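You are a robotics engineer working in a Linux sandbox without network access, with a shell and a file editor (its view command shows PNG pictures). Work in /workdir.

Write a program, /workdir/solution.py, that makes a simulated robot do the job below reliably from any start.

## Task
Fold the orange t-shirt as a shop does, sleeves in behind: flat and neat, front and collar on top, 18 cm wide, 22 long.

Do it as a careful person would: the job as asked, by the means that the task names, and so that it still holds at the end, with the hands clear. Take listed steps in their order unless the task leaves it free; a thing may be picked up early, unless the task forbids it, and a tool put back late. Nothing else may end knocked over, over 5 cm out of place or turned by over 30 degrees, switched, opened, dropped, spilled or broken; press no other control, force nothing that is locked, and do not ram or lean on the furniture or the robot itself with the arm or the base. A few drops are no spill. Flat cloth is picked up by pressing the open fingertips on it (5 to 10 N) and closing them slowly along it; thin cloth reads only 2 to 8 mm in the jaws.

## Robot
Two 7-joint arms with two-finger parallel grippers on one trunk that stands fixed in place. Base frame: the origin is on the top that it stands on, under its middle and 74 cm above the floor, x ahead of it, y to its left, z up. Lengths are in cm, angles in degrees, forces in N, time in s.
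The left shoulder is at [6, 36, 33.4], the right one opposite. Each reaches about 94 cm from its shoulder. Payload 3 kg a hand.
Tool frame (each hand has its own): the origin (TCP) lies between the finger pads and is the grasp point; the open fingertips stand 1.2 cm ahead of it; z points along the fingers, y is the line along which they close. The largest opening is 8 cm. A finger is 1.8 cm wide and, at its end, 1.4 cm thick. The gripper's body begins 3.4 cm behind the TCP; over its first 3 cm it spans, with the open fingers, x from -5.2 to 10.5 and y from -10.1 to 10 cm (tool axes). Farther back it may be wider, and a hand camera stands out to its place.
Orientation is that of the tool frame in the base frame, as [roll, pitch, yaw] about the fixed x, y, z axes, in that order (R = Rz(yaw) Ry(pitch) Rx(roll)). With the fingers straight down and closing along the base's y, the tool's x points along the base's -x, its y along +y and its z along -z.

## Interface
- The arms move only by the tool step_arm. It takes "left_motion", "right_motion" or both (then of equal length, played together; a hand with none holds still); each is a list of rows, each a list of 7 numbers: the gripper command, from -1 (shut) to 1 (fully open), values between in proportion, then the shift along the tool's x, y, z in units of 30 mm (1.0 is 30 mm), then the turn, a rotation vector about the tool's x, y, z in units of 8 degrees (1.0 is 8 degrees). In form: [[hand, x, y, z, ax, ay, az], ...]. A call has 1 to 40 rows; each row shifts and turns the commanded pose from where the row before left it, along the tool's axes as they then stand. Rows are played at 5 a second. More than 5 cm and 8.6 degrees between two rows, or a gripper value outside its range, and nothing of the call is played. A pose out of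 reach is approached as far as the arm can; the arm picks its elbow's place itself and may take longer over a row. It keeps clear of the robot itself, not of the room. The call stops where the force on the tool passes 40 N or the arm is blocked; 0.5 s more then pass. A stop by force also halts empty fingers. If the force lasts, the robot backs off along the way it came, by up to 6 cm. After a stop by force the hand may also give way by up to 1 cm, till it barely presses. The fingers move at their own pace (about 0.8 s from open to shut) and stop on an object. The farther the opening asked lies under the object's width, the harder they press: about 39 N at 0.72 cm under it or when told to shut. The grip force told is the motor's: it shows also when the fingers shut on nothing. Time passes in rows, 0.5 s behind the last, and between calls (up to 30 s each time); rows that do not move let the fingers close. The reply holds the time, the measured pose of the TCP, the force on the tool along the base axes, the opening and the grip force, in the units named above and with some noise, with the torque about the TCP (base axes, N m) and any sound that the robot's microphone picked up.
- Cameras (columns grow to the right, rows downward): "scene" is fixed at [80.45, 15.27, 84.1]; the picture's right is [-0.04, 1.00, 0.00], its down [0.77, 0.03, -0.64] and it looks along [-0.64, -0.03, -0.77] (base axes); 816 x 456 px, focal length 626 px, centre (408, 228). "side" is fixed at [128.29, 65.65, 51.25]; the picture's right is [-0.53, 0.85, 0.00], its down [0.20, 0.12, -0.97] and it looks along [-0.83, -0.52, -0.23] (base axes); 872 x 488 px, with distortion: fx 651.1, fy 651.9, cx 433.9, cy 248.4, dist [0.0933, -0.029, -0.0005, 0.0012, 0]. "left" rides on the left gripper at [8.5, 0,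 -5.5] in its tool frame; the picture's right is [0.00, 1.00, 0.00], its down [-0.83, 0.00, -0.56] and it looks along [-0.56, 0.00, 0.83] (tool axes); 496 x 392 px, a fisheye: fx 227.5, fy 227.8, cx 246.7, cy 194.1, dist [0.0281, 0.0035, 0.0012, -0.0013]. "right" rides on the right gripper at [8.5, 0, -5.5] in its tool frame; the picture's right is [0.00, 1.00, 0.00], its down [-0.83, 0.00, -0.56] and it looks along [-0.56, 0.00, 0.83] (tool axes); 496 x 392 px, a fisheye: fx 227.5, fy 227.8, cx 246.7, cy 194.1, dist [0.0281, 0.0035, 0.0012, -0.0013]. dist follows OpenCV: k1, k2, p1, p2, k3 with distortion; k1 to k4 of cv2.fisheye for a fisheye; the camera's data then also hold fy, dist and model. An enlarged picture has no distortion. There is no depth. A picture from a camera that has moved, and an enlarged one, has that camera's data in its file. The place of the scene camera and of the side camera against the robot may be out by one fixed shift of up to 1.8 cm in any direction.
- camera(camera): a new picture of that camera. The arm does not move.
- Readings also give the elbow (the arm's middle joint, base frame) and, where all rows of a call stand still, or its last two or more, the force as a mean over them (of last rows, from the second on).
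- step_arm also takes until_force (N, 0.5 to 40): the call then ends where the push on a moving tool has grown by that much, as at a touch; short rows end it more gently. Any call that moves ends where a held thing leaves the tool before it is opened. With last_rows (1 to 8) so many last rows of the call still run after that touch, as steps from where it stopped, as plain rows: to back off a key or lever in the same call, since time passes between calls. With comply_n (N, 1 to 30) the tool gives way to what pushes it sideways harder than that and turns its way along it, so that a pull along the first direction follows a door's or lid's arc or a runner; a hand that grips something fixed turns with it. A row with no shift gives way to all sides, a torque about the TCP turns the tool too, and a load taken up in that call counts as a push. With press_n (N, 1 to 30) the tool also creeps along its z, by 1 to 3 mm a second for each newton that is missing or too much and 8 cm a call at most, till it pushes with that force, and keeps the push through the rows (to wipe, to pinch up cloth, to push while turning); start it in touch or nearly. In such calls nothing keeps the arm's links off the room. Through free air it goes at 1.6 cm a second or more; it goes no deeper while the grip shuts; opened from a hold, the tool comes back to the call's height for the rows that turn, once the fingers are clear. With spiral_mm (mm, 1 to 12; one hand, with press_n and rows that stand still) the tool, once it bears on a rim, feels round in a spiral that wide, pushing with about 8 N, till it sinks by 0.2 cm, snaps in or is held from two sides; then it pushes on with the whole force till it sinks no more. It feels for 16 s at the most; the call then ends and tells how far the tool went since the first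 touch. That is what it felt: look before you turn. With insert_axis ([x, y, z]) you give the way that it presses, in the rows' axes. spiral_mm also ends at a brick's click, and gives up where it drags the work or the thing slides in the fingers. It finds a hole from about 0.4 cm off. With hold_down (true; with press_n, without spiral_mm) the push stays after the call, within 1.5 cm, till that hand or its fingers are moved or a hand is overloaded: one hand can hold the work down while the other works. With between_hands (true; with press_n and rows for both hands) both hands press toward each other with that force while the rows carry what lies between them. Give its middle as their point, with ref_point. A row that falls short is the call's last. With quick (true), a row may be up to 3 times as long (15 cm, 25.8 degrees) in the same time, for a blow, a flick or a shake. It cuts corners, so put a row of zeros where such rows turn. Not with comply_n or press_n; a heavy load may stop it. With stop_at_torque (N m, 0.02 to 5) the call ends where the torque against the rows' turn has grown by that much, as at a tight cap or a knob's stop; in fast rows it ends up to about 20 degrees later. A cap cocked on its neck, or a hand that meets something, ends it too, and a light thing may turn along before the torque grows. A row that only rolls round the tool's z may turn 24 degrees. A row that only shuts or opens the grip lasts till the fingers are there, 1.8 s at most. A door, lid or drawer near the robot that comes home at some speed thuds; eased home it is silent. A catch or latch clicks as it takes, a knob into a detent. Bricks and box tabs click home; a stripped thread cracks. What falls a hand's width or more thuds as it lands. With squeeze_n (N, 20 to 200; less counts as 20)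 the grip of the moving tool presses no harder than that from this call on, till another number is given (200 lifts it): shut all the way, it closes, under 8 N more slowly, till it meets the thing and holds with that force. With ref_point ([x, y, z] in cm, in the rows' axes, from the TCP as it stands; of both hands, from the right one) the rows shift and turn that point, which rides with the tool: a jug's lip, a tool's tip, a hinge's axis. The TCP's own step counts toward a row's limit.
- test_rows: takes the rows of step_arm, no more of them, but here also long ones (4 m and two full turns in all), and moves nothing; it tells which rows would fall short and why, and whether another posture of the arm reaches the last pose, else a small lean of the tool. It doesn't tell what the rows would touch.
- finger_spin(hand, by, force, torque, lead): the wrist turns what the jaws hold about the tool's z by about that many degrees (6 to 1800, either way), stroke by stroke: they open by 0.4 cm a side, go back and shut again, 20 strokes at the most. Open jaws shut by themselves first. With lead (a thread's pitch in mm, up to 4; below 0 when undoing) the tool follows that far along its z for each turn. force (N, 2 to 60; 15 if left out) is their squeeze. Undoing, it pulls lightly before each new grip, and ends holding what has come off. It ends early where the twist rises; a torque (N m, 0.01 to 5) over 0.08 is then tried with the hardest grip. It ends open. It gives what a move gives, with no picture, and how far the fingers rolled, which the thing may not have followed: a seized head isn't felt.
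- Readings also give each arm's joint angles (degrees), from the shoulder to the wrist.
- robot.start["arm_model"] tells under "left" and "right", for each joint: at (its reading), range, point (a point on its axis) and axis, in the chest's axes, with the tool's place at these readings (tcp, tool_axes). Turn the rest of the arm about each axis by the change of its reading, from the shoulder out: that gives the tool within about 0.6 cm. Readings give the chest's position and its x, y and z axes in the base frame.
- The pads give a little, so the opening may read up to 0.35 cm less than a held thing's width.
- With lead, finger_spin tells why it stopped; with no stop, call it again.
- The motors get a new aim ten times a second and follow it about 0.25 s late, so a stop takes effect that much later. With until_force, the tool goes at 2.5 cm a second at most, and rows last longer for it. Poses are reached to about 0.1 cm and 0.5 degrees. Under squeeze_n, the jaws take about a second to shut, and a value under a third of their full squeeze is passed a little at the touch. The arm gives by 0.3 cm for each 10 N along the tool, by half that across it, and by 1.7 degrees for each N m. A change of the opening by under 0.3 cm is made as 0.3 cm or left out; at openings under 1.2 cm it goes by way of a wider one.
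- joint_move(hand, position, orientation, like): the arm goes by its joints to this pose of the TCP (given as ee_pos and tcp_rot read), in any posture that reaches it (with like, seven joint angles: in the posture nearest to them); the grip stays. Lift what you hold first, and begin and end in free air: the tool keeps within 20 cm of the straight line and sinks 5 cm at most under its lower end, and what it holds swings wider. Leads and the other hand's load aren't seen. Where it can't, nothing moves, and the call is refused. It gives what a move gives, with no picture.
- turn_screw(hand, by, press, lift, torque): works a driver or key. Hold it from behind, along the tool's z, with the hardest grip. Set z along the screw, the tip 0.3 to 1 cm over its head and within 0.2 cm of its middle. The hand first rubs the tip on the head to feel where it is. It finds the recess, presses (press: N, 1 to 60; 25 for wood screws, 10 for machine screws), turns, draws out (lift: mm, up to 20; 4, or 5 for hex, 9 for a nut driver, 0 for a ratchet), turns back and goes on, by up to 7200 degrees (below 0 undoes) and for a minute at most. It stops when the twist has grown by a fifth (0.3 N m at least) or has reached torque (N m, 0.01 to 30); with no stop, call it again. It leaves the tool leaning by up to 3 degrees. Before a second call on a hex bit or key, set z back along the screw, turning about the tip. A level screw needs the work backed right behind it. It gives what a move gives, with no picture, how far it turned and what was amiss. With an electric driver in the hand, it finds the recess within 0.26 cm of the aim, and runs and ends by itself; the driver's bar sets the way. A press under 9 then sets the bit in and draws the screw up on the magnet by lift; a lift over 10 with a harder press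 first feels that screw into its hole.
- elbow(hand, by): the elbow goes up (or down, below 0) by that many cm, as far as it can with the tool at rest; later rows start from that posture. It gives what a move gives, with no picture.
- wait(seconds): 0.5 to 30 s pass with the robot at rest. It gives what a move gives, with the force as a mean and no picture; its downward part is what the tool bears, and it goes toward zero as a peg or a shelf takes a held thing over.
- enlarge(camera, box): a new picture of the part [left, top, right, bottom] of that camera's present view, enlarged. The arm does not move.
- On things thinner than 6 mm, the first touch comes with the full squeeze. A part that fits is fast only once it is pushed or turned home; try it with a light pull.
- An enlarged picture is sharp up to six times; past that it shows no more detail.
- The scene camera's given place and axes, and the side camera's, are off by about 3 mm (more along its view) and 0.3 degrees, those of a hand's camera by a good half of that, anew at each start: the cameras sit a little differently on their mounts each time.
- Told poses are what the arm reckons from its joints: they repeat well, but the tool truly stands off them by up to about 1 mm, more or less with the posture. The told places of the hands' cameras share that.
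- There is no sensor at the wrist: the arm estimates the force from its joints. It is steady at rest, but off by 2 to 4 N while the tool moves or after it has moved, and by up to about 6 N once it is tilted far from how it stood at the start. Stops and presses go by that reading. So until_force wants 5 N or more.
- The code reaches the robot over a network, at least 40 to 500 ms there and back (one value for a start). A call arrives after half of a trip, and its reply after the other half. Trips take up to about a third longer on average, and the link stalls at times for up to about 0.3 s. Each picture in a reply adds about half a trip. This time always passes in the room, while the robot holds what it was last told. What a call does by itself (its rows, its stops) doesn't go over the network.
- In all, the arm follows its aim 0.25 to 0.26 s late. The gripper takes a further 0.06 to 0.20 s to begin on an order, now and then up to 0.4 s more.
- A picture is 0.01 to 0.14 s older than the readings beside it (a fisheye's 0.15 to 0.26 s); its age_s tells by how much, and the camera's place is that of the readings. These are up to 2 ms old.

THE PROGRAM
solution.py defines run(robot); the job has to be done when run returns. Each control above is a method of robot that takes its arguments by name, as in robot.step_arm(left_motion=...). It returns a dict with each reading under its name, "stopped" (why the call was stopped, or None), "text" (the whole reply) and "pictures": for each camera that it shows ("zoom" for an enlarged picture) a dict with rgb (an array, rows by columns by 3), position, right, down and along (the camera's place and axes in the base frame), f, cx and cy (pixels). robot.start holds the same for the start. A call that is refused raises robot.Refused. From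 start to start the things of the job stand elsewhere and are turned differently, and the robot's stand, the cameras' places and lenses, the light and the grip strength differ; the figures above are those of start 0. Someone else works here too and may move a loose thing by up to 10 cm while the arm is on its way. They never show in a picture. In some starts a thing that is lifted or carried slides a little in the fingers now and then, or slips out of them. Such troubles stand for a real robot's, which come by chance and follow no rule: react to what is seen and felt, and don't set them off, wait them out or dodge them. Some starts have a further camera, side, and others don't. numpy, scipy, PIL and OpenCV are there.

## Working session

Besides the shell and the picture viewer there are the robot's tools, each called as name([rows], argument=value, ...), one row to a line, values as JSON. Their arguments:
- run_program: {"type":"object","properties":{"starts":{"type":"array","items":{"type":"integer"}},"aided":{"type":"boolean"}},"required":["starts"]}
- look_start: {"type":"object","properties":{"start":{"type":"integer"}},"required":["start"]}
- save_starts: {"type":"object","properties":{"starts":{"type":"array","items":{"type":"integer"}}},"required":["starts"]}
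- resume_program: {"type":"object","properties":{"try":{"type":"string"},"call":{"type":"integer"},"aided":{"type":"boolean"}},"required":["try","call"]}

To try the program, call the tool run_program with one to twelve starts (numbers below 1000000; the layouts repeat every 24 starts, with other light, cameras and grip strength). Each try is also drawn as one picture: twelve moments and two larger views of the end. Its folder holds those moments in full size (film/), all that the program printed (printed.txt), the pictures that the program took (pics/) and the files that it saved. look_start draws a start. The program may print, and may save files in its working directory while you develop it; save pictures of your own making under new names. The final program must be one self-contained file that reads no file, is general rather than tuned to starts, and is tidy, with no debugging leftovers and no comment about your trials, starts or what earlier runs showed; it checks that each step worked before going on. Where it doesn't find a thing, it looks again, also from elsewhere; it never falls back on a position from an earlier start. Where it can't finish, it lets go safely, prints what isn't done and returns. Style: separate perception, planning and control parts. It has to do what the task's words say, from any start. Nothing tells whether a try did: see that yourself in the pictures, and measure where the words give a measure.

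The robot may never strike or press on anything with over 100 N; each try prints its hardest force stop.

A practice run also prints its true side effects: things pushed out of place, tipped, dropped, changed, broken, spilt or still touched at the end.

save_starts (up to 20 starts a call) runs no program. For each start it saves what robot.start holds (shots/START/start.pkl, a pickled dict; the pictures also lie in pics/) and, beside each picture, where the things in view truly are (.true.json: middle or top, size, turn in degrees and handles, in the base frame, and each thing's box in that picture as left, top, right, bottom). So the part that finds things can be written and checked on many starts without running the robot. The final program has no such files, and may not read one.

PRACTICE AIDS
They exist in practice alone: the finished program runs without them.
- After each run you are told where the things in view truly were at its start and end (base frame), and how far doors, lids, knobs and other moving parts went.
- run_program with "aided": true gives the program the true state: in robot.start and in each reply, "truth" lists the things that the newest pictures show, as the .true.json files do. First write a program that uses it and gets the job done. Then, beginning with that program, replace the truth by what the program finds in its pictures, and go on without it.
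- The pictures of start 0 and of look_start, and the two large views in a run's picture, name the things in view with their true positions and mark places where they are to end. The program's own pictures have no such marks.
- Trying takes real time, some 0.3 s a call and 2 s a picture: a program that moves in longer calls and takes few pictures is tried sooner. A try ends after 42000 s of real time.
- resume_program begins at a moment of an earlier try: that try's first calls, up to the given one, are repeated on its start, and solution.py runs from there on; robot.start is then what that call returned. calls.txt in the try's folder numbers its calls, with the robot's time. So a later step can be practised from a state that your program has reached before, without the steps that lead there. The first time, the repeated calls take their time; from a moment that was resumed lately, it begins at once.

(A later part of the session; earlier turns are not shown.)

```bash
cd /workdir && cat src/d_*.py src/h_*.py src/j_*.py
```

```text
HALF_SHIRT = np.array([[0, 0], [15.5, 0], [15.8, 26], [19.8, 26], [24, 34.3], [13, 40.5], [4.5, 44.3], [0, 43.6]])
SHIRT = np.vstack([HALF_SHIRT, HALF_SHIRT[::-1] * [-1, 1]])
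RIM = np.concatenate([np.linspace(a, b, int(norm(b - a)) + 1)[:-1] for a, b in zip(SHIRT, SHIRT[1:])])
HEM_WIDTH, FULL_LENGTH = 31.0, 44.3
WIDTH, LENGTH = 18.0, 22.0
LIKE_HEM = {"any": 10.6, "bent": -0.83, "skew": -0.75, "blunt": -19.0, "backed": 0.29, "apart": -18.6,
            "stitched between": 4.9, "stitched at tips": -1.8, "from print": 0.2, "from far end": -0.16}
LIKE_CUFFS = {"any": -1.2, "undercut": 1.6, "backed": 0.32, "overtopped": -0.22, "apart": -14.9, "opposed": 3.3,
              "stitched between": -2.8, "from print": -0.08}


@dataclass
class Shirt:
    """A shirt that lies spread out: the middle of its hem and the way to its collar.

    Its own coordinates are u, across it and away from the robot, and v, from the hem to the collar.
    """
    hem: np.ndarray
    up: np.ndarray
    misfit: float = 0.0

    @property
    def across(self):
        return left_of(self.up) * np.sign(left_of(self.up)[0] + 1e-9)

    def place(self, uv):
        return self.hem + np.asarray(uv, float) @ np.array([self.across, self.up])

    def local(self, xy):
        return (xy - self.hem) @ np.array([self.across, self.up]).T

    def fitted(self, scene):
        """The pose next to this one in which its outline lies best on the scene's; the hem may be turned up."""
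        u, v = np.abs(RIM).T
        weights = np.select([v < 5, u > 16], [0.0, 0.4], 1.0)
        points, hem, angle = self.place(RIM), self.hem, bearing(self.up)
        for scale in np.geomspace(6, 0.8, 16):
            middle = points.mean(0)
            slope = np.stack([lookup(scene.depth, points + d) - lookup(scene.depth, points - d) for d in np.eye(2) / 2], 1)
            jac = np.column_stack([slope, (slope * left_of(points - middle)).sum(1)])
            off, counted = lookup(scene.depth, points), weights * (scene.shows(points) | (u < 16))
            trusted = jac.T * counted / (1 + (off / scale) ** 2) ** 2
            *shift, swing = -np.linalg.solve(trusted @ jac + np.diag([1, 1, 200]), trusted @ off)
            spin = turn(swing * UP)[:2, :2].T
            points, hem = ((p - middle) @ spin + middle + shift for p in (points, hem))
            angle += np.degrees(swing)
        shirt = Shirt(hem, toward(angle))
        outside = [-cv2.pointPolygonTest(np.float32(SHIRT), tuple(p), True) for p in shirt.local(scene.outline[::4])]
        shirt.misfit = np.average(np.minimum(np.abs(off), 6), weights=counted) + np.maximum(outside, 0).mean()
        return shirt

    def gaps(self, scene):
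        """How far the cloth falls short of the outline: along the hem, the sides, and the top between the creases."""
        points = self.place(RIM)
        short = np.maximum(-lookup(scene.depth, points), 0) * scene.shows(points)
        u, v = np.abs(RIM).T
        return np.array([short[part].max() for part in ((v < 0.5) & (u < 12), (v > 7) & (v < 22), (v > 38) & (u < 11))])


def find_shirt(scene, up):
    """The pose in which a shirt, spread out with its collar about that way, matches the scene best."""
    guesses = []
    for way in toward(bearing(up) + np.array([0, -12, 12])):
        top = ((scene.outline - scene.centre) @ way).max()
        guesses += [Shirt(scene.centre + (top - FULL_LENGTH) * way + aside * left_of(way), way) for aside in (-3, 0, 3)]
    return min((guess.fitted(scene) for guess in guesses), key=lambda shirt: shirt.misfit)


@dataclass
class Bounds:
    """The smallest rectangle round a folded shirt: the way to its collar, its size, and what part of it is cloth."""
    up: np.ndarray
    width: float
    length: float
    filled: float

    def __str__(self):
        return f"{self.width:.1f} cm wide and {self.length:.1f} cm long"


def find_bounds(scene, up):
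    ways = toward(bearing(up) + np.arange(-30, 30.1, 0.5))
    sizes = np.stack([np.ptp(scene.outline @ axes.T, axis=0) + CELL for axes in (left_of(ways), ways)], 1)
    best = np.argmin(sizes.prod(1))
    return Bounds(ways[best], *sizes[best], scene.area / sizes[best].prod())


def inward_of(scene, corners):
    normal = left_of(unit(corners[1] - corners[0]))
    return normal * np.sign(normal @ (scene.centre - corners[0]) + 1e-9)


def pair_features(scene, ends, up):
    """What the outline looks like at and between two tips. `up` is the way in which the collar is thought to lie."""
    corners, between = scene.outline[ends], scene.between(*ends)
    inward, rays = inward_of(scene, corners), unit(corners - scene.centre)
    flanks = lookup(scene.depth, corners[:, None] + np.outer([3, 6, 9], inward))
    from_print = norm(corners - GRID[scene.print].mean(0)) - 22 if scene.print.sum() > 40 else 0
    return {"bent": np.abs(lookup(scene.depth, np.linspace(*corners, 15)[1:-1])).mean(),
            "skew": np.abs(flanks).mean(),
            "undercut": np.maximum(-flanks, 0).mean(),
            "blunt": scene.bluntness(corners, 8.0).max(),
            "backed": lookup(scene.depth, corners.mean(0) + 5 * inward),
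            "overtopped": ((corners[0] - scene.outline) @ inward).max(),
            "apart": len(between) / len(scene.outline),
            "opposed": -rays[0] @ rays[1],
            "stitched between": scene.stitched[between].mean(),
            "stitched at tips": sum(scene.stitched_beside(end, 1, 7).max() for end in ends),
            "from print": np.clip(from_print, -8, 8).sum(),
            "from far end": min((corners @ up).max() - (scene.outline @ up).min(), 15) if any(up) else 10,
            "any": 1.0}


def odds(weights, features):
    """Logarithm of the odds that a pair of tips is what the weights describe."""
    return sum(weight * features[name] for name, weight in weights.items())


HANG = 43.0
WIDEST_ALONG_Y, WIDEST = 33.0, 50.0
HEAP_BITE, HEM_BITE, RIDGE_BITE, MIDDLE_BITE = 2.8, 2.8, 3.6, 5.5
RIDGE, RIDGE_INSET, RIDGE_STRETCH = WIDTH / 2 - 0.8, 1.3, 1.0
RETURN = 22.0
COLLAR_HALF, MIDDLE_INSET, MIDDLE_STRETCH, HEM_CLEAR = LENGTH + 0.2, 3.0, -1.0, -1.5
SQUARELY = {0: 0, 20: 8, -20: 8, 40: 32, -40: 32}
ANY_WAY = dict.fromkeys((0, 45, 90, 135), 0)
ROUGHLY = {0: 0, 35: 6, -35: 6, 70: 20, -70: 20}


@dataclass
class Corners:
    """Two places to hang the shirt by, the way from them into the cloth, and whether it is to be turned over."""
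    points: np.ndarray
    spots: list
    inward: np.ndarray
    turn_over: bool
    of_hem: bool

    def twist(self, pinches, way):
        """The twist of the hands with which a lay along `way` leaves the shirt face up."""
        handed = np.sign(left_of(pinches[0].point - pinches[1].point) @ self.inward) * (-1 if self.turn_over else 1)
        return 90 if handed * way[1] > 0 else -90


def heap_spot(scene, tip, misses):
    like = Pinch(unit(scene.centre - tip), HEAP_BITE, 0.8 if scene.area < 400 else 0.3)
    return spot_at(scene, tip, like, ANY_WAY, misses)


def corners_at(scene, points, misses, of_hem=False):
    inward = inward_of(scene, points)
    spots = [spot_at(scene, point, Pinch(inward, HEM_BITE, 0.2), ROUGHLY, misses) if of_hem
             else heap_spot(scene, point, misses) for point in points]
    return Corners(points, spots, inward, not scene.face_up and scene.area > 450, of_hem)


def corner_choices(scene, up, hem_folded, last_held, misses):
    """Pairs of corners, best first: those that look like the hem, then those that look like the two cuffs."""
    pairs = [[a, b] for a, b in itertools.combinations(scene.tips(), 2) if norm(scene.outline[a] - scene.outline[b]) > 14]
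    pairs = [(ends, pair_features(scene, ends, unit(up))) for ends in pairs]
    for ends, features in sorted(pairs, key=lambda pair: -odds(LIKE_HEM, pair[1]))[:2]:
        if scene.area > 450 and odds(LIKE_HEM, features) > -1 and not hem_folded:
            yield corners_at(scene, scene.outline[ends], misses, of_hem=True)
    if norm(up) > 0.6:
        tops = scene.outline[[np.argmax(scene.outline @ (aside + 0.6 * up)) for aside in (left_of(up), -left_of(up))]]
        yield corners_at(scene, tops, misses)

    def promise(ends, features):
        return odds(LIKE_CUFFS, features) - 2 * (norm(scene.outline[ends, None] - last_held).min(1) < 6).all()

    for ends, _ in sorted(pairs, key=lambda pair: -promise(*pair))[:5]:
        yield corners_at(scene, scene.outline[ends], misses)


def lane(edge):
    """How far ahead of the robot the shirt is laid."""
    return np.clip(edge - 19.5, 24.5, 29.0)


def lays_along_y(corners, pinches, width, edge):
    """Lays along the front of the robot, best first, each with its twist."""
    lays = []
    for out, before, beyond in ((0, 24.5, 22.0), (2.5, 23.0, 22.0)):
        for way in (1, -1):
            start, end = np.array([[lane(edge) + out, -way * before], [lane(edge + 2.5), way * beyond]])
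            twist = corners.twist(pinches, end - start)
            lays.append((lay(start, end, twist, width, HANG, 30.0 if corners.of_hem else 10.0), twist))
    return lays


def lays_along_x(width, edge):
    """Lays away from the robot, for a hold that is too wide to be laid along its front."""
    return [lay(np.array([x, 0.0]), np.array([min(edge - 5.0, x + 33), 0.0]), 0, width, 36)
            for x in (12.5, 14.5, 17.5, 20.5)]


def trails(pinch, edge):
    """Routes on which one hand draws a heap out along the front of the robot."""
    stages = (-18, 40), (0, 21), (18, 3)
    return [[Via(np.array([tip])) for tip in (at(pinch.point, 6), *([lane(edge), way * y, z] for y, z in stages))]
            for way in (1, -1)]


def crease_spot(scene, start, way, like, inset):
    """Pinches across a crease that runs from `start` along `way`, where it first meets the cloth."""
    found = pinches_on(scene, start, like, SQUARELY, np.outer(np.arange(0, 16, CELL), way), inset)
    return [replace(pinch, cost=pinch.cost - norm(pinch.point - start) ** 2 / 2) for pinch in found]


def sides_under(scene, shirt, misses):
    """Spots and routes that hang the shirt by its outer crease and lay it down on its two sides."""
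    like = Pinch(shirt.across, RIDGE_BITE + 0.5 * misses, 0.2)
    spots = [crease_spot(scene, shirt.place([RIDGE, v]), way, like, RIDGE_INSET)
             for v, way in ((-2, shirt.up), (FULL_LENGTH + 2, -shirt.up))]
    end = np.array([min(scene.edge - 4.5, 42), 0])
    stages = ((-3, 24, 0), (0, 36, 0), (-0.5, 31.5, 0), (-RETURN / 2, 23, 0), (-RETURN, 16.5, 0),
              (4.5 - RETURN, 16.5, 0), (-10, 7, 0), (-6, 3, 5), (0, 2.2, 15))
    return spots, lambda pinches: [sweep(pinches, end, toward(0), stages, RIDGE_STRETCH)]


def hem_under(scene, up, misses):
    """Spots and routes that hang the strip by its middle and lay its collar half down on its hem half."""
    v = (scene.outline - scene.centre) @ up
    middle, hang = scene.centre + (v.max() - COLLAR_HALF) * up, np.ptp(v) - COLLAR_HALF + HEM_CLEAR
    likes = [(way, Pinch(up, MIDDLE_BITE + 0.5 * misses, 0.5, -25 * way)) for way in (left_of(up), -left_of(up))]
    spots = [[replace(pinch, cost=pinch.cost + 15 * less) for less in (0, 0.7, 1.4)
              for pinch in crease_spot(scene, middle - 15 * way, way, like, MIDDLE_INSET - less)] for way, like in likes]
    stages = (-hang / 2, hang / 2 + 2, 0), (1.5 - hang, hang, 0), (-hang / 2, hang / 2, 0), (-5, 5, 10), (-1, 3.2, 20)
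    return spots, lambda pinches: [sweep(pinches, (pinches[0].point + pinches[1].point) / 2, -up, stages, MIDDLE_STRETCH)]


MOST_STEPS, STEPS_FOR_A_TRY = 22, 9
LAY_PACE, FOLD_PACE = 2.2, 2.4
FOLD_OPEN, FOLD_AWAY, FOLD_UP = 3.5, 2.0, 2.0
FLAT_GAPS = np.array([6.3, 2.6, 2.0])
STRIP_TOLERANCE, TOLERANCE = 4.0, 2.0


class Job:
    """Spreads the shirt out face up, folds its sides and its hem half in behind, and looks after each step."""

    def __init__(self, robot):
        self.hands = Hands(robot)
        self.views, self.scene, self.edge = None, None, FARTHEST
        self.up, self.doubted, self.last_held = np.zeros(2), np.zeros(2), np.zeros((1, 2))
        self.steps = self.misses = 0
        self.hem_folded, self.leeway = False, 1.0

    def look(self, level=CLOTH_LEVEL):
        for shift in ((0, 0), (0, 0), (4, 14), (4, -14)):
            with contextlib.suppress(Trouble):
                self.views = self.hands.look(shift)
                self.scene = Scene(self.views, level, self.edge)
                self.edge = self.scene.edge
                return
        raise GiveUp("the shirt is not to be seen on the table")

    def step(self, spots, routes, carry=None):
        """Pinch the spots, carry them and let go. Returns the route, False if it failed, None if there is no way."""
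        def onto_table(pinches):
            return [route for route in routes(pinches) if route[-1].tips[:, 0].max() < self.edge - 0.5]

        reach = self.hands.reach(spots, onto_table) if all(spots) else None
        if not reach:
            return None
        self.steps += 1
        if self.steps > MOST_STEPS:
            raise GiveUp("it took too many steps")
        try:
            self._check_unmoved(self.hands.hover(reach), reach.pinches)
            self.hands.press(reach)
            self.hands.close()
            route = (carry or self._fold_under)(reach)
        except Trouble as trouble:
            print(f"step {self.steps} failed: {trouble}")
            self.misses += isinstance(trouble, Lost)
            self.hands.put_down(self.edge)
            return False
        self.misses = 0
        return route

    def _check_unmoved(self, views, pinches):
        """Compare close views with the scene, unless a second look from above has already settled that doubt."""
        if norm(self.scene.centre - self.doubted) > 0.5 and not all(map(self.scene.agrees, views, (p.point for p in pinches))):
            self.doubted = self.scene.centre
            raise Trouble("the shirt seems to have been moved")

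    def _fold_under(self, reach):
        self.hands.carry(reach.motion, slice(3, None), pace=FOLD_PACE)
        self.hands.release(FOLD_OPEN, FOLD_AWAY * last_way(reach.route), FOLD_UP)
        return reach.route

    def _lay(self, routes):
        self.hands.raise_elbows()
        route, motion = self.hands.way(routes)
        self.hands.carry(motion, pace=LAY_PACE)
        self.hands.release(3.5, 2.5 * last_way(route))
        return route

    def _lay_by_hem(self, corners, reach):
        self.up = np.zeros(2)
        self.hands.carry(reach.motion, slice(3, 6))
        full = span(reach.pinches) + HEM_WIDTH + 0.5 - min(norm(np.subtract(*corners.points)), HEM_WIDTH)
        width = self.hands.stretch(full, 0.25) or full
        self.hem_folded = width < full - 2.5
        routes = [route for route, _ in lays_along_y(corners, reach.pinches, width, self.edge)]
        routes.sort(key=lambda route: norm(route[0].tips - self.hands.tips()).sum())
        return self._lay(routes[:3] + lays_along_x(width, self.edge)[1:])

    def _spread(self, corners, reach):
        self.up, self.hem_folded = np.zeros(2), False
        self.hands.carry(reach.motion, slice(3, 6))
        width = self.hands.stretch(WIDEST, 0.4) or WIDEST
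        routes = [route for route, _ in lays_along_y(corners, reach.pinches, width, self.edge) if width < WIDEST_ALONG_Y]
        return self._lay(routes + lays_along_x(width, self.edge))

    def hang_by(self, corners):
        def by_hem(pinches):
            return [hoist(pinches, route[0].tips.mean(0), twist) + route
                    for route, twist in lays_along_y(corners, pinches, max(span(pinches), 23), self.edge)]

        def by_tips(pinches):
            raised = hoist(pinches, HOLD, 0) + [Via(pair(HOLD, 0, span(pinches)))]
            if span(pinches) > WIDEST_ALONG_Y:
                return [raised + lays_along_x(span(pinches), self.edge)[2]]
            return [raised + route for route, _ in lays_along_y(corners, pinches, max(span(pinches), 25), self.edge)]

        routes, carry = (by_hem, self._lay_by_hem) if corners.of_hem else (by_tips, self._spread)
        return self.step(corners.spots, routes, lambda reach: carry(corners, reach))

    def draw_out(self):
        """With no two corners in reach, draw the heap out by one."""
        for tip in self.scene.outline[self.scene.tips()]:
            if self.step([heap_spot(self.scene, tip, self.misses)], lambda pinches: trails(pinches[0], self.edge)) is not None:
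                self.up = np.zeros(2)
                return
        raise GiveUp("no corner of the shirt is within reach")

    def hang_once(self):
        """Hang the shirt by two corners and lay it down again. Returns its pose if it then lies spread out."""
        self.scene.read_stitches([self.hands.close_up(self.views, part) for part in self.scene.quarters()])
        tries = map(self.hang_by, corner_choices(self.scene, self.up, self.hem_folded, self.last_held, self.misses))
        route = next((route for route in tries if route is not None), None)
        if route is None:
            self.draw_out()
        self.look()
        if not route:
            return None
        shirt = find_shirt(self.scene, -last_way(route))
        spread = shirt.misfit < 2.2 and shirt.gaps(self.scene)[0] < 9 and abs(shirt.up[0]) < 0.4
        self.up = 0.8 * shirt.up if spread or self.hem_folded else 0.4 * last_way(route)
        self.last_held = route[-1].tips[:, :2]
        return shirt if spread and not self.hem_folded else None

    def _lies_flat(self, shirt):
        gaps = shirt.gaps(self.scene)
        return self.scene.face_up and shirt.misfit < 1.1 * self.leeway and (gaps < self.leeway * FLAT_GAPS).all()

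    def spread_out(self):
        """Lay the shirt flat on its back; with each fair lay that falls short, a little less will do."""
        self.leeway = 1.0
        while True:
            shirt = self.hang_once()
            flat = shirt and self._lies_flat(shirt)
            self.leeway += 0.15 * bool(shirt)
            if flat:
                return shirt

    def fold_sides(self, shirt):
        """Fold both sides and their sleeves in behind. Returns the bounds of the strip."""
        while self._lies_flat(shirt):
            route = self.step(*sides_under(self.scene, shirt, self.misses))
            if route is None:
                raise Trouble("a side of the shirt is out of reach")
            self.look(level=1.0 if route else CLOTH_LEVEL)
            if route:
                return find_bounds(self.scene, [0, shirt.up[1]])
            shirt = find_shirt(self.scene, shirt.up)
        raise Trouble("the shirt no longer lies flat")

    def fold_in_half(self, strip):
        """Fold the hem half in behind. Returns the bounds of the packet."""
        while abs(strip.width - WIDTH) < STRIP_TOLERANCE and strip.length > 34 and strip.filled > 0.75:
            route = self.step(*hem_under(self.scene, strip.up, self.misses))
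            if route is None:
                raise Trouble("the middle of the shirt is out of reach")
            self.look(level=1.2)
            strip = find_bounds(self.scene, strip.up)
            if route:
                return strip
        raise Trouble(f"with its sides folded the shirt is {strip}")

    def fold(self):
        strip = self.fold_sides(self.spread_out())
        self.up, self.hem_folded = 0.8 * strip.up, True
        return self.fold_in_half(strip)

    def is_neat(self, packet):
        off = max(abs(packet.width - WIDTH), abs(packet.length - LENGTH))
        return self.scene.face_up and off < TOLERANCE and packet.filled > 0.8

    def finish(self):
        """Fold the shirt, and do it again while the result is not neat and there are steps to spare."""
        self.look()
        while True:
            try:
                packet = self.fold()
            except Trouble as trouble:
                print(f"Starting over: {trouble}.")
                continue
            if self.is_neat(packet):
                return packet
            if self.steps > MOST_STEPS - STEPS_FOR_A_TRY:
                raise GiveUp(f"it is {packet}, and not neat")
            print(f"Starting over: the shirt is {packet}, and not neat.")


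def run(robot):
    try:
        print(f"The shirt is folded, front on top, {Job(robot).finish()}.")
    except GiveUp as reason:
        print(f"The shirt is not folded as asked: {reason}.")
```

```bash
cd /workdir && cat src/g_*.py src/i_*.py
```

```text
HOLD = np.array([33.0, 0.0, 46.0])
INSET = 0.9
AROUND = np.mgrid[-6:6.1:CELL, -6:6.1:CELL].reshape(2, -1).T
WIDE_OPEN = 8.0
SECOND_CHOICE = 50.0


@dataclass
class Pinch:
    """Where to pinch up the cloth, along which line the fingers close, and how much cloth they take between them."""
    closing: np.ndarray
    bite: float
    thickness: float = 0.0
    lean: tuple = (0.0, 0.0)
    point: np.ndarray = None
    opening: float = 0.0
    cost: float = 0.0

    def gathers(self, direction):
        """How much cloth the closing fingers draw in from that direction."""
        return self.bite / 2 * abs(self.closing @ direction)


@dataclass
class Via:
    """Where the pinches are carried, one row each, how the hands lean there, and how far they may twist the cloth."""
    tips: np.ndarray
    lean: tuple = (0.0, 0.0)
    twist: float = 25.0


def pinches_on(scene, tip, like, turns, offsets=AROUND, inset=INSET):
    """Pinches as near to `tip` as both fingers stand on cloth: `like`, turned by each angle at its cost."""
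    near = tip + offsets
    for angle, cost in turns.items():
        closing = toward(bearing(like.closing) + angle)
        fingers = near[:, None] + np.outer([-0.5, 0, 0.5], closing) * like.bite
        points = near[(np.minimum(lookup(scene.depth, fingers), scene.edge - fingers[..., 0]) >= inset).all(1)]
        if len(points):
            point = points[np.argmin(norm(points - tip))]
            yield replace(like, point=point, closing=closing, opening=like.bite, cost=cost + norm(point - tip) ** 2 / 2)


def pinches_astride(scene, tip, like):
    """Pinches in which the fingers stand on the table on either side of a corner, and so take all its layers."""
    ring = toward(np.arange(0, 360, 6))
    bisector = bearing(np.clip(lookup(scene.depth, tip + 2.8 * ring) + 0.5, 0, 1) @ ring)
    ahead, aside = np.mgrid[-1.5:5:0.1, -4.5:4.51:0.1]
    for angle in (0, 17, -17, 32, -32):
        inward = toward(bisector + angle)
        cloth = lookup(scene.depth, tip + ahead[..., None] * inward + aside[..., None] * left_of(inward)) > 0
        depths, widths = ahead[:, 0] - ahead[cloth].min(), 0.1 * cloth.sum(1)
        row = np.argmax((depths > 1.0) & (widths > like.bite) | (depths > 0.7 * like.bite))
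        taken = aside[cloth & (ahead < ahead[row, 0] + 0.7)]
        if len(taken) and np.ptp(taken) + 0.6 < WIDE_OPEN and widths[row] > 1:
            point = tip + ahead[row, 0] * inward + (taken.min() + taken.max()) / 2 * left_of(inward)
            opening = min(np.ptp(taken) + 1.4, WIDE_OPEN)
            cost = angle ** 2 / 70 + 3 * max(opening - like.bite - 2.2, 0) ** 2
            if point[0] + abs(inward[1]) * opening / 2 < scene.edge - 0.5:
                yield Pinch(left_of(inward), widths[row], 0.0, like.lean, point, opening, cost)


def spot_at(scene, tip, like, turns, misses):
    """The ways to pinch the cloth at a tip. After a miss the fingers take more cloth, and in the other way."""
    like = replace(like, bite=like.bite + 0.5 * min(misses, 3))
    kinds = [pinches_astride(scene, tip, like), pinches_on(scene, tip, like, turns)]
    first, second = kinds[::-1] if misses % 2 else kinds
    return [*first, *(replace(pinch, cost=pinch.cost + SECOND_CHOICE) for pinch in second)]


def pair(middle, twist, width):
    """Left and right hand's tips for a pair that is turned by `twist` from lying along y."""
    half = at(toward(90 + twist), 0) * width / 2
    return np.array([middle + half, middle - half])


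def span(pinches):
    """Length of the cloth that is left between two pinches once they are shut."""
    line = pinches[0].point - pinches[1].point
    return norm(line) - 0.5 * sum(p.gathers(unit(line)) for p in pinches)


def hoist(pinches, middle, twist):
    """Lift the cloth by the left and the right pinch, on the way to hanging at `middle` with that twist."""
    left, right = (p.point for p in pinches)
    start, first_twist = (left + right) / 2, wrap(bearing(left - right) - 90)
    halfway = np.maximum((start + middle[:2]) / 2, [30, -99])
    return [Via(pair(at(start, 6), first_twist, span(pinches))),
            Via(pair(at(halfway, 28), (first_twist + twist) / 2, span(pinches)))]


def lay(start, end, twist, width, hang, last_lean=10.0):
    """Lower the hanging cloth while drawing it from start to end, so that it comes to lie behind the hands."""
    way, room = unit(end - start), norm(end - start)
    stages = ((0, hang + 3, 0), (0.04, hang, 0), (0.21, 0.84 * hang, 0), (0.56, 0.5 * hang, 5),
              (0.9, 4.5, last_lean / 2), (1, 1.4, last_lean))
    return [Via(pair(at(start + min(part * max(room, 1.05 * hang), room) * way, z), twist, width), lean * way)
            for part, z, lean in stages]


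def sweep(pinches, end, way, stages, stretch):
    """Lift the cloth and take it through stages, each a distance along `way` from `end`, a height and a lean."""
    points, leans = np.array([p.point for p in pinches]), np.array([p.lean for p in pinches])
    line = points[0] - points[1]
    twist = bearing(way) + 180 * (left_of(way) @ line < 0)
    return [Via(np.column_stack([points, [4.0, 4.0]]), leans, 15.0)] + [
        Via(pair(at(end + ahead * way, z), twist, norm(line) + stretch), leans + lean * way, 15.0) for ahead, z, lean in stages]


def last_way(route):
    return unit((route[-1].tips - route[-4].tips).mean(0)[:2])


LOOK = {s: np.array([33.0, 15 * SIGN[s], 35.0, -90 * SIGN[s], 0.0, 0.0]) for s in SIDES}
RISE = np.r_[UP, 0, 0, 0]
SHUT, EMPTY = 0.0, 0.1
FINGER_WIDTH = 1.8
ARM_GIVE = 0.02
ON_TABLE = 0.08
RANK_COST = 25.0
MOST_CHOICES = 16
RELAXED = 0.97


@dataclass
class Reach:
    """Which hands take which pinches, and how they get there."""
    sides: tuple
    pinches: list
    route: list
    motion: Motion


class Hands:
    """Moves both hands and checks from the readings that they did as told."""

    def __init__(self, robot):
        self.robot = robot
        chest = np.array(robot.start["chest position"])
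        self.arms = {s: Arm(s, robot.start["arm_model"][s], chest) for s in SIDES}
        self.planner = MotionPlanner(self.arms)
        self.opening = {s: WIDE_OPEN for s in SIDES}
        self.states = {s: LOOK[s] / 2 for s in SIDES}
        self.holding = ()
        self._read(robot.start)

    def _read(self, reply):
        self.reply = reply
        self.joints = {s: np.radians(reply[s + "_joint angles"]) for s in SIDES}
        for s in SIDES:
            rot = Rot.from_euler("xyz", reply[s + "_tcp_rot"], degrees=True).as_matrix()
            self.states[s] = np.r_[reply[s + "_ee_pos"] + TIP_AHEAD * rot[:, 2], angles_of(rot, self.states[s][3])]

    def _step(self, paths, **options):
        """One call that takes the hands through the given states, a row for each."""
        motions = {}
        for s, path in paths.items():
            pos, rot = tool_pose(np.vstack([self.states[s], path]))
            moves = np.stack([np.diff(pos, axis=0) / 3, np.degrees(turn_between(rot[:-1], rot[1:])) / 8], 1)
            grip = np.full(len(path), self.opening[s] / 4 - 1)
            motions[s + "_motion"] = np.column_stack([grip, (moves @ rot[:-1]).reshape(-1, 6)]).tolist()
        try:
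            reply = self.robot.step_arm(**motions, **options)
        except self.robot.Refused as refusal:
            raise Trouble(f"a move was refused: {refusal}") from refusal
        aims = {**self.states, **{s: np.array(path[-1]) for s, path in paths.items()}}
        self.states = {s: (self.states[s] + aims[s]) / 2 for s in SIDES}
        self._read(reply)
        if reply["stopped"]:
            return reply["stopped"]
        if any(norm(self.states[s][:3] - aims[s][:3]) > 1.5 for s in SIDES):
            return "an arm fell short of its goal"
        self.states = aims
        return None

    def _stay(self, sides, rows=1, **options):
        return self._step({s: np.tile(self.states[s], (rows, 1)) for s in sides}, **options)

    def _play(self, states, pace=4.5):
        """Pass through the states at `pace` cm a row."""
        corners = np.array([np.vstack([self.states[s], states[s]]) for s in states])
        pos, _ = tool_pose(corners)
        turns = norm(np.diff(corners[..., 3:], axis=1))
        spans = np.maximum(norm(np.diff(pos, axis=1)) / pace, turns / 7.2).max(0)
        rows = np.concatenate([np.linspace(corners[:, i], corners[:, i + 1], int(np.ceil(n + 1e-6)) + 1)[1:]
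                               for i, n in enumerate(spans)])
        for part in np.array_split(rows, -(-len(rows) // 40)):
            stopped = self._step(dict(zip(states, np.swapaxes(part, 0, 1))))
            if stopped:
                raise Trouble(stopped)

    def _plan(self, keys, rounds=12):
        """Plan for the hands that have keys; a hand without any gets out of the way."""
        count = len(next(iter(keys.values())))
        aside = {s: [Key(np.array([40, 33 * SIGN[s], 40]), LOOK[s][3], slack=(10, 0, 0))] * count for s in SIDES}
        return self.planner.plan(self.joints, self.states, {**aside, **keys}, rounds)

    def tips(self):
        return np.array([self.states[s][:3] for s in self.holding])

    def _views(self, sides):
        return [View(self.robot.camera(camera=s)["pictures"][s]) for s in sides]

    def close_up(self, views, points):
        """An enlarged picture of these points of the table, by the hand whose view shows them better."""
        def worth(side):
            view, raised = views[SIDES.index(side)], np.column_stack([points, np.zeros(len(points))])
            return 40 * (view.project(raised)[1] & ~view.behind_gripper(raised)).mean() - norm(raised - view.pos).mean()

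        side = max(SIDES, key=worth)
        whole = views[SIDES.index(side)]
        try:
            return View(self.robot.enlarge(camera=side, box=whole.box(points, 5.0))["pictures"]["zoom"], whole)
        except self.robot.Refused:
            return whole

    def look(self, shift=(0, 0)):
        """Take the empty hands above the table and return what their cameras see."""
        if any(norm(self.states[s] - LOOK[s]) > 2 for s in SIDES):
            self.opening = {s: WIDE_OPEN for s in SIDES}
            halfway = {s: (self.states[s] + LOOK[s]) / 2 for s in SIDES}
            motion = self._plan({s: [Key(h[:3] + [3, 0, 3], h[3], h[4:], (8, 40, 25)),
                                     Key(LOOK[s][:3], LOOK[s][3], slack=(0, 0, 0))] for s, h in halfway.items()})
            raised = {s: [np.r_[at(state, max(state[2], 18)), state[3:]]] for s, state in self.states.items()}
            with contextlib.suppress(Trouble):
                self._play(motion.states if motion.breach < 1.5 else raised)
            self._settle_postures()
        if any(shift):
            self._play({s: [LOOK[s] + np.r_[shift, 0, 0, 0, 0]] for s in SIDES})
        return self._views(SIDES)

    def _settle_postures(self):
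        """Take an arm to its looking pose by its joints, if it is not there with its elbow on top."""
        for s in SIDES + SIDES[:1]:
            if abs(self.joints[s][2]) > np.radians(10) or norm(self.states[s][:3] - LOOK[s][:3]) > 2:
                pos, rot = tool_pose(LOOK[s])
                q = np.radians([[40, -25, 0, 135, 0, 65, -50]])
                for _ in range(30):
                    q = self.arms[s].follow(q * (np.arange(7) != 2), pos[None], rot[None])
                euler = Rot.from_matrix(rot).as_euler("xyz", degrees=True)
                with contextlib.suppress(self.robot.Refused):
                    self._read(self.robot.joint_move(hand=s, position=pos.tolist(), orientation=euler.tolist(),
                                                     like=np.degrees(q[0]).tolist()))
                    self.states[s][3] = LOOK[s][3] + wrap(self.states[s][3] - LOOK[s][3])

    @staticmethod
    def _carry_keys(headings, tips, vias):
        """Keys for hands that hold cloth at `tips`; two hands turn with the line between them."""
        lines = np.unwrap([bearing(t[0] - t[-1]) for t in [tips] + [v.tips for v in vias]], period=360)
        return {s: [Key(v.tips[i], headings[s] + line - lines[0], np.broadcast_to(v.lean, (2, 2))[i], (0, v.twist, 20))
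                    for v, line in zip(vias, lines[1:])] for i, s in enumerate(headings)}

    def _approach(self, side, pinch, state):
        tip, heading, now = state[:3], state[3], self.states[side]
        return [Key((tip + now[:3]) / 2 + 4 * UP, (heading + now[3]) / 2, slack=(8, 60, 30), guess=state[4:] / 2),
                Key(tip, heading, pinch.lean, (0, 5, 20), level=True, back=8, guess=state[4:]),
                Key(tip, tied=True, back=1.3)]

    def _stances(self, side, spot):
        """The pinches of a spot with the states in which one hand can take them, their costs and the arm's spheres."""
        pinches, states = [], []
        for pinch, flip, lean in itertools.product(spot, (0, 180), range(-52, 53, 13)):
            middle = bearing(pinch.point - self.arms[side].base) - 45 * SIGN[side]
            heading = middle + wrap(bearing(pinch.closing) + 90 + flip - middle)
            pinches.append(pinch)
            states.append(np.r_[pinch.point, CLOTH_LEVEL, heading, lean * toward(heading)])
        pinches, states = np.array(pinches), np.array(states)
        breaches, balls = self.planner.sweep(side, self.joints[side], np.linspace(self.states[side], states, 12)[1:])
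        costs = [p.cost + 4 * (norm(state[4:] - p.lean) / 20) ** 2 for p, state in zip(pinches, states)]
        free = breaches[-1].max(1) < 1
        return pinches[free], states[free], (costs + 25 * (breaches[-1] ** 2).sum(1))[free], balls[-1, free]

    def _choices(self, sides, spots):
        """The cheapest ways for these hands to stand on their spots together, no two of them with like headings."""
        pinches, states, costs, balls = zip(*map(self._stances, sides, spots))
        total = sum(np.ix_(*costs))
        if len(sides) == 2 and total.size:
            breaches = self.planner.mutual(balls[0][:, None], balls[1][None])
            total = np.where(breaches.max(-1) < 1.3, total + 25 * (breaches ** 2).sum(-1), np.inf)
        for _ in range(MOST_CHOICES):
            if not np.isfinite(total).any():
                return
            picks = np.unravel_index(np.argmin(total), total.shape)
            taken = [p[i] for p, i in zip(pinches, picks)]
            yield total[picks], sides, taken, [self._approach(s, p, st[i]) for s, p, st, i in zip(sides, taken, states, picks)]
            total[np.ix_(*(np.abs(st[:, 3] - st[i, 3]) < 12 for st, i in zip(states, picks)))] = np.inf

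    def reach(self, spots, routes):
        """The best safe way to pinch the spots, one hand for each, and carry them along a route; or None.

        `routes` gives the routes, best first, for the pinches in the order left hand, right hand.
        """
        if len(spots) == 1:
            shares = [((s,), spots) for s in SIDES]
        else:
            shares = [(SIDES, (a, b)) for a, b in (spots, spots[::-1])
                      if norm(a[0].point - b[0].point) > 7 and unit(a[0].point - b[0].point)[1] > -0.6]
        choices = sorted((choice for share in shares for choice in self._choices(*share)), key=lambda choice: choice[0])
        found = []
        for estimate, sides, pinches, keys in choices:
            for rank, route in enumerate(routes(pinches)):
                if len(found) > 3 or any(cost < estimate + RANK_COST * rank for cost, _ in found):
                    break
                onward = self._carry_keys({s: k[1].heading for s, k in zip(sides, keys)}, [p.point for p in pinches], route)
                for s, k in zip(sides, keys):
                    for key in onward[s][:3]:
                        if norm(key.tip - k[1].tip) < 9:
                            key.guess = k[1].guess
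                motion = self._plan({s: k + onward[s] for s, k in zip(sides, keys)})
                if motion.safe:
                    cost = motion.cost + RANK_COST * rank + sum(p.cost for p in pinches)
                    found.append((cost, Reach(sides, pinches, route, motion)))
        return min(found, key=lambda way: way[0])[1] if found else None

    def hover(self, reach):
        """Take the open fingers above their spots and return what their cameras see there."""
        self.opening.update({s: p.opening for s, p in zip(reach.sides, reach.pinches)})
        self._play({s: states[:2] for s, states in reach.motion.states.items()})
        return self._views(reach.sides)

    def press(self, reach):
        """Lower the fingertips step by step till they bear on the cloth or the table."""
        self.holding = reach.sides
        states = np.array([reach.motion.states[s][2] for s in self.holding])
        lean = np.radians(norm(states[:, 4:]))
        to_lowest_edge = unit(states[:, 4:]) * (FINGER_WIDTH / 2 * np.cos(lean) * np.minimum(lean / 0.2, 1))[:, None]
        states[:, :2] = [p.point for p in reach.pinches] - to_lowest_edge
        floor = FINGER_WIDTH / 2 * np.sin(lean) + ON_TABLE
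        states[:, 2] = floor + [p.thickness for p in reach.pinches]
        idle = self._pushes()
        self._touch({s: [reach.motion.states[s][2] + p.thickness * RISE, *(state + np.outer([0.45, 0.2, 0], RISE))]
                     for s, p, state in zip(self.holding, reach.pinches, states)})
        for _ in range(6):
            pushes = self._pushes() - idle
            change = np.select([pushes < 4.0, pushes < 6.5, pushes > 15], [-0.45, -0.12, (pushes - 10) * ARM_GIVE])
            heights = np.maximum(states[:, 2] + change, floor)
            if np.abs(heights - states[:, 2]).max() < 0.05:
                return
            states[:, 2] = heights
            self._touch({s: [state] for s, state in zip(self.holding, states)})

    def _touch(self, states):
        """Go down through the states; a stop by force just short of the last one is the touch that was sought."""
        try:
            self._play(states, pace=2.4)
        except Trouble:
            if any(norm(self.states[s][:3] - path[-1][:3]) > 0.8 for s, path in states.items()):
                raise

    def close(self):
        """Close the fingers along the cloth and lift it a little; close higher where it pushes back too hard."""
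        self.opening.update({s: SHUT for s in self.holding})
        for rise in (0.0, 0.25, 0.25):
            if not self._step({s: self.states[s] + np.outer([rise, rise, 0.9], RISE) for s in self.holding}):
                return self._check_hold()
        raise Trouble("the fingers do not close")

    def _pushes(self):
        return np.array([self.reply[s + "_wrist_force"][2] for s in self.holding])

    def _check_hold(self):
        if any(self.reply[s + "_grip_width"] < EMPTY for s in self.holding):
            raise Lost("there is no cloth between the fingers")

    def way(self, routes):
        """The first route along which the hands can safely take what they hold, with its motion."""
        tried = []
        for route in routes:
            motion = self._plan(self._carry_keys({s: self.states[s][3] for s in self.holding}, self.tips(), route))
            tried.append((route, motion))
            if motion.safe:
                break
        route, motion = min(tried, key=lambda way: way[1].breach)
        if motion.breach > 1.4:
            raise Trouble("there is no safe way on")
        return route, motion

    def carry(self, motion, part=slice(None), pace=4.5):
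        self._play({s: states[part] for s, states in motion.states.items()}, pace)
        self._check_hold()

    def raise_elbows(self):
        for s in SIDES:
            if abs(np.sin(self.joints[s][1]) * np.sin(self.joints[s][2])) > 0.2:
                with contextlib.suppress(self.robot.Refused):
                    self._read(self.robot.elbow(hand=s, by=10))

    def stretch(self, limit, pace):
        """Draw the hands apart. Returns the width at which the cloth is just taut, or None if that is past the limit."""
        left, right = self.tips()
        room = max((limit - norm(left - right)) / 2, 0.1)
        steps = np.linspace(0, room, min(int(room / pace) + 2, 41))[1:, None]
        apart = steps * np.r_[unit(left - right), 0, 0, 0]
        taut = self._step({s: self.states[s] + SIGN[s] * apart for s in SIDES}, until_force=5)
        self._check_hold()
        return RELAXED * float(norm(np.subtract(*self.tips()))) if taut else None

    def rest(self, rows):
        self._stay(self.holding, rows)

    def release(self, opening, away=(0.0, 0.0), rise=0.0):
        """Let go and draw the fingers out of the cloth."""
        sides, self.holding = self.holding, ()
        self.opening.update({s: opening for s in sides})
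        self._stay(sides)
        keys = {s: [Key(self.states[s][:3] + at(away, rise), tied=True),
                    Key(self.states[s][:3] + at(away, rise + 3), self.states[s][3], self.states[s][4:], (1.5, 10, 15), back=4)]
                for s in sides}
        motion = self._plan(keys, rounds=5)
        if motion.breach > 1.4:
            motion = self._plan({s: [Key(self.states[s][:3], tied=True, back=6)] for s in sides}, rounds=3)
        with contextlib.suppress(Trouble):
            self._play(motion.states, pace=3.5)

    def put_down(self, edge):
        """After a failed step: lower whatever is held onto the middle of the table, and let go."""
        if self.holding and self.tips()[:, 2].max() > 20:
            self.holding = tuple(s for s in self.holding if self.reply[s + "_grip_width"] >= EMPTY)
            if self.holding:
                tips, middle = self.tips(), np.array([min(edge - 17, 30), 0, 6])
                lowered = [tips - tips.mean(0) + middle]
                lowered += [pair(middle, twist, min(norm(tips[0] - tips[-1]), 25))[:len(tips)] for twist in (0, 45, -45)]
                lowered.sort(key=lambda low: low[:, 0].max() > edge - 9)
                with contextlib.suppress(Trouble):
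                    self.carry(self.way([[Via(low + 25 * UP), Via(low)] for low in lowered])[1])
        if self.holding:
            self.release(4.0)
```

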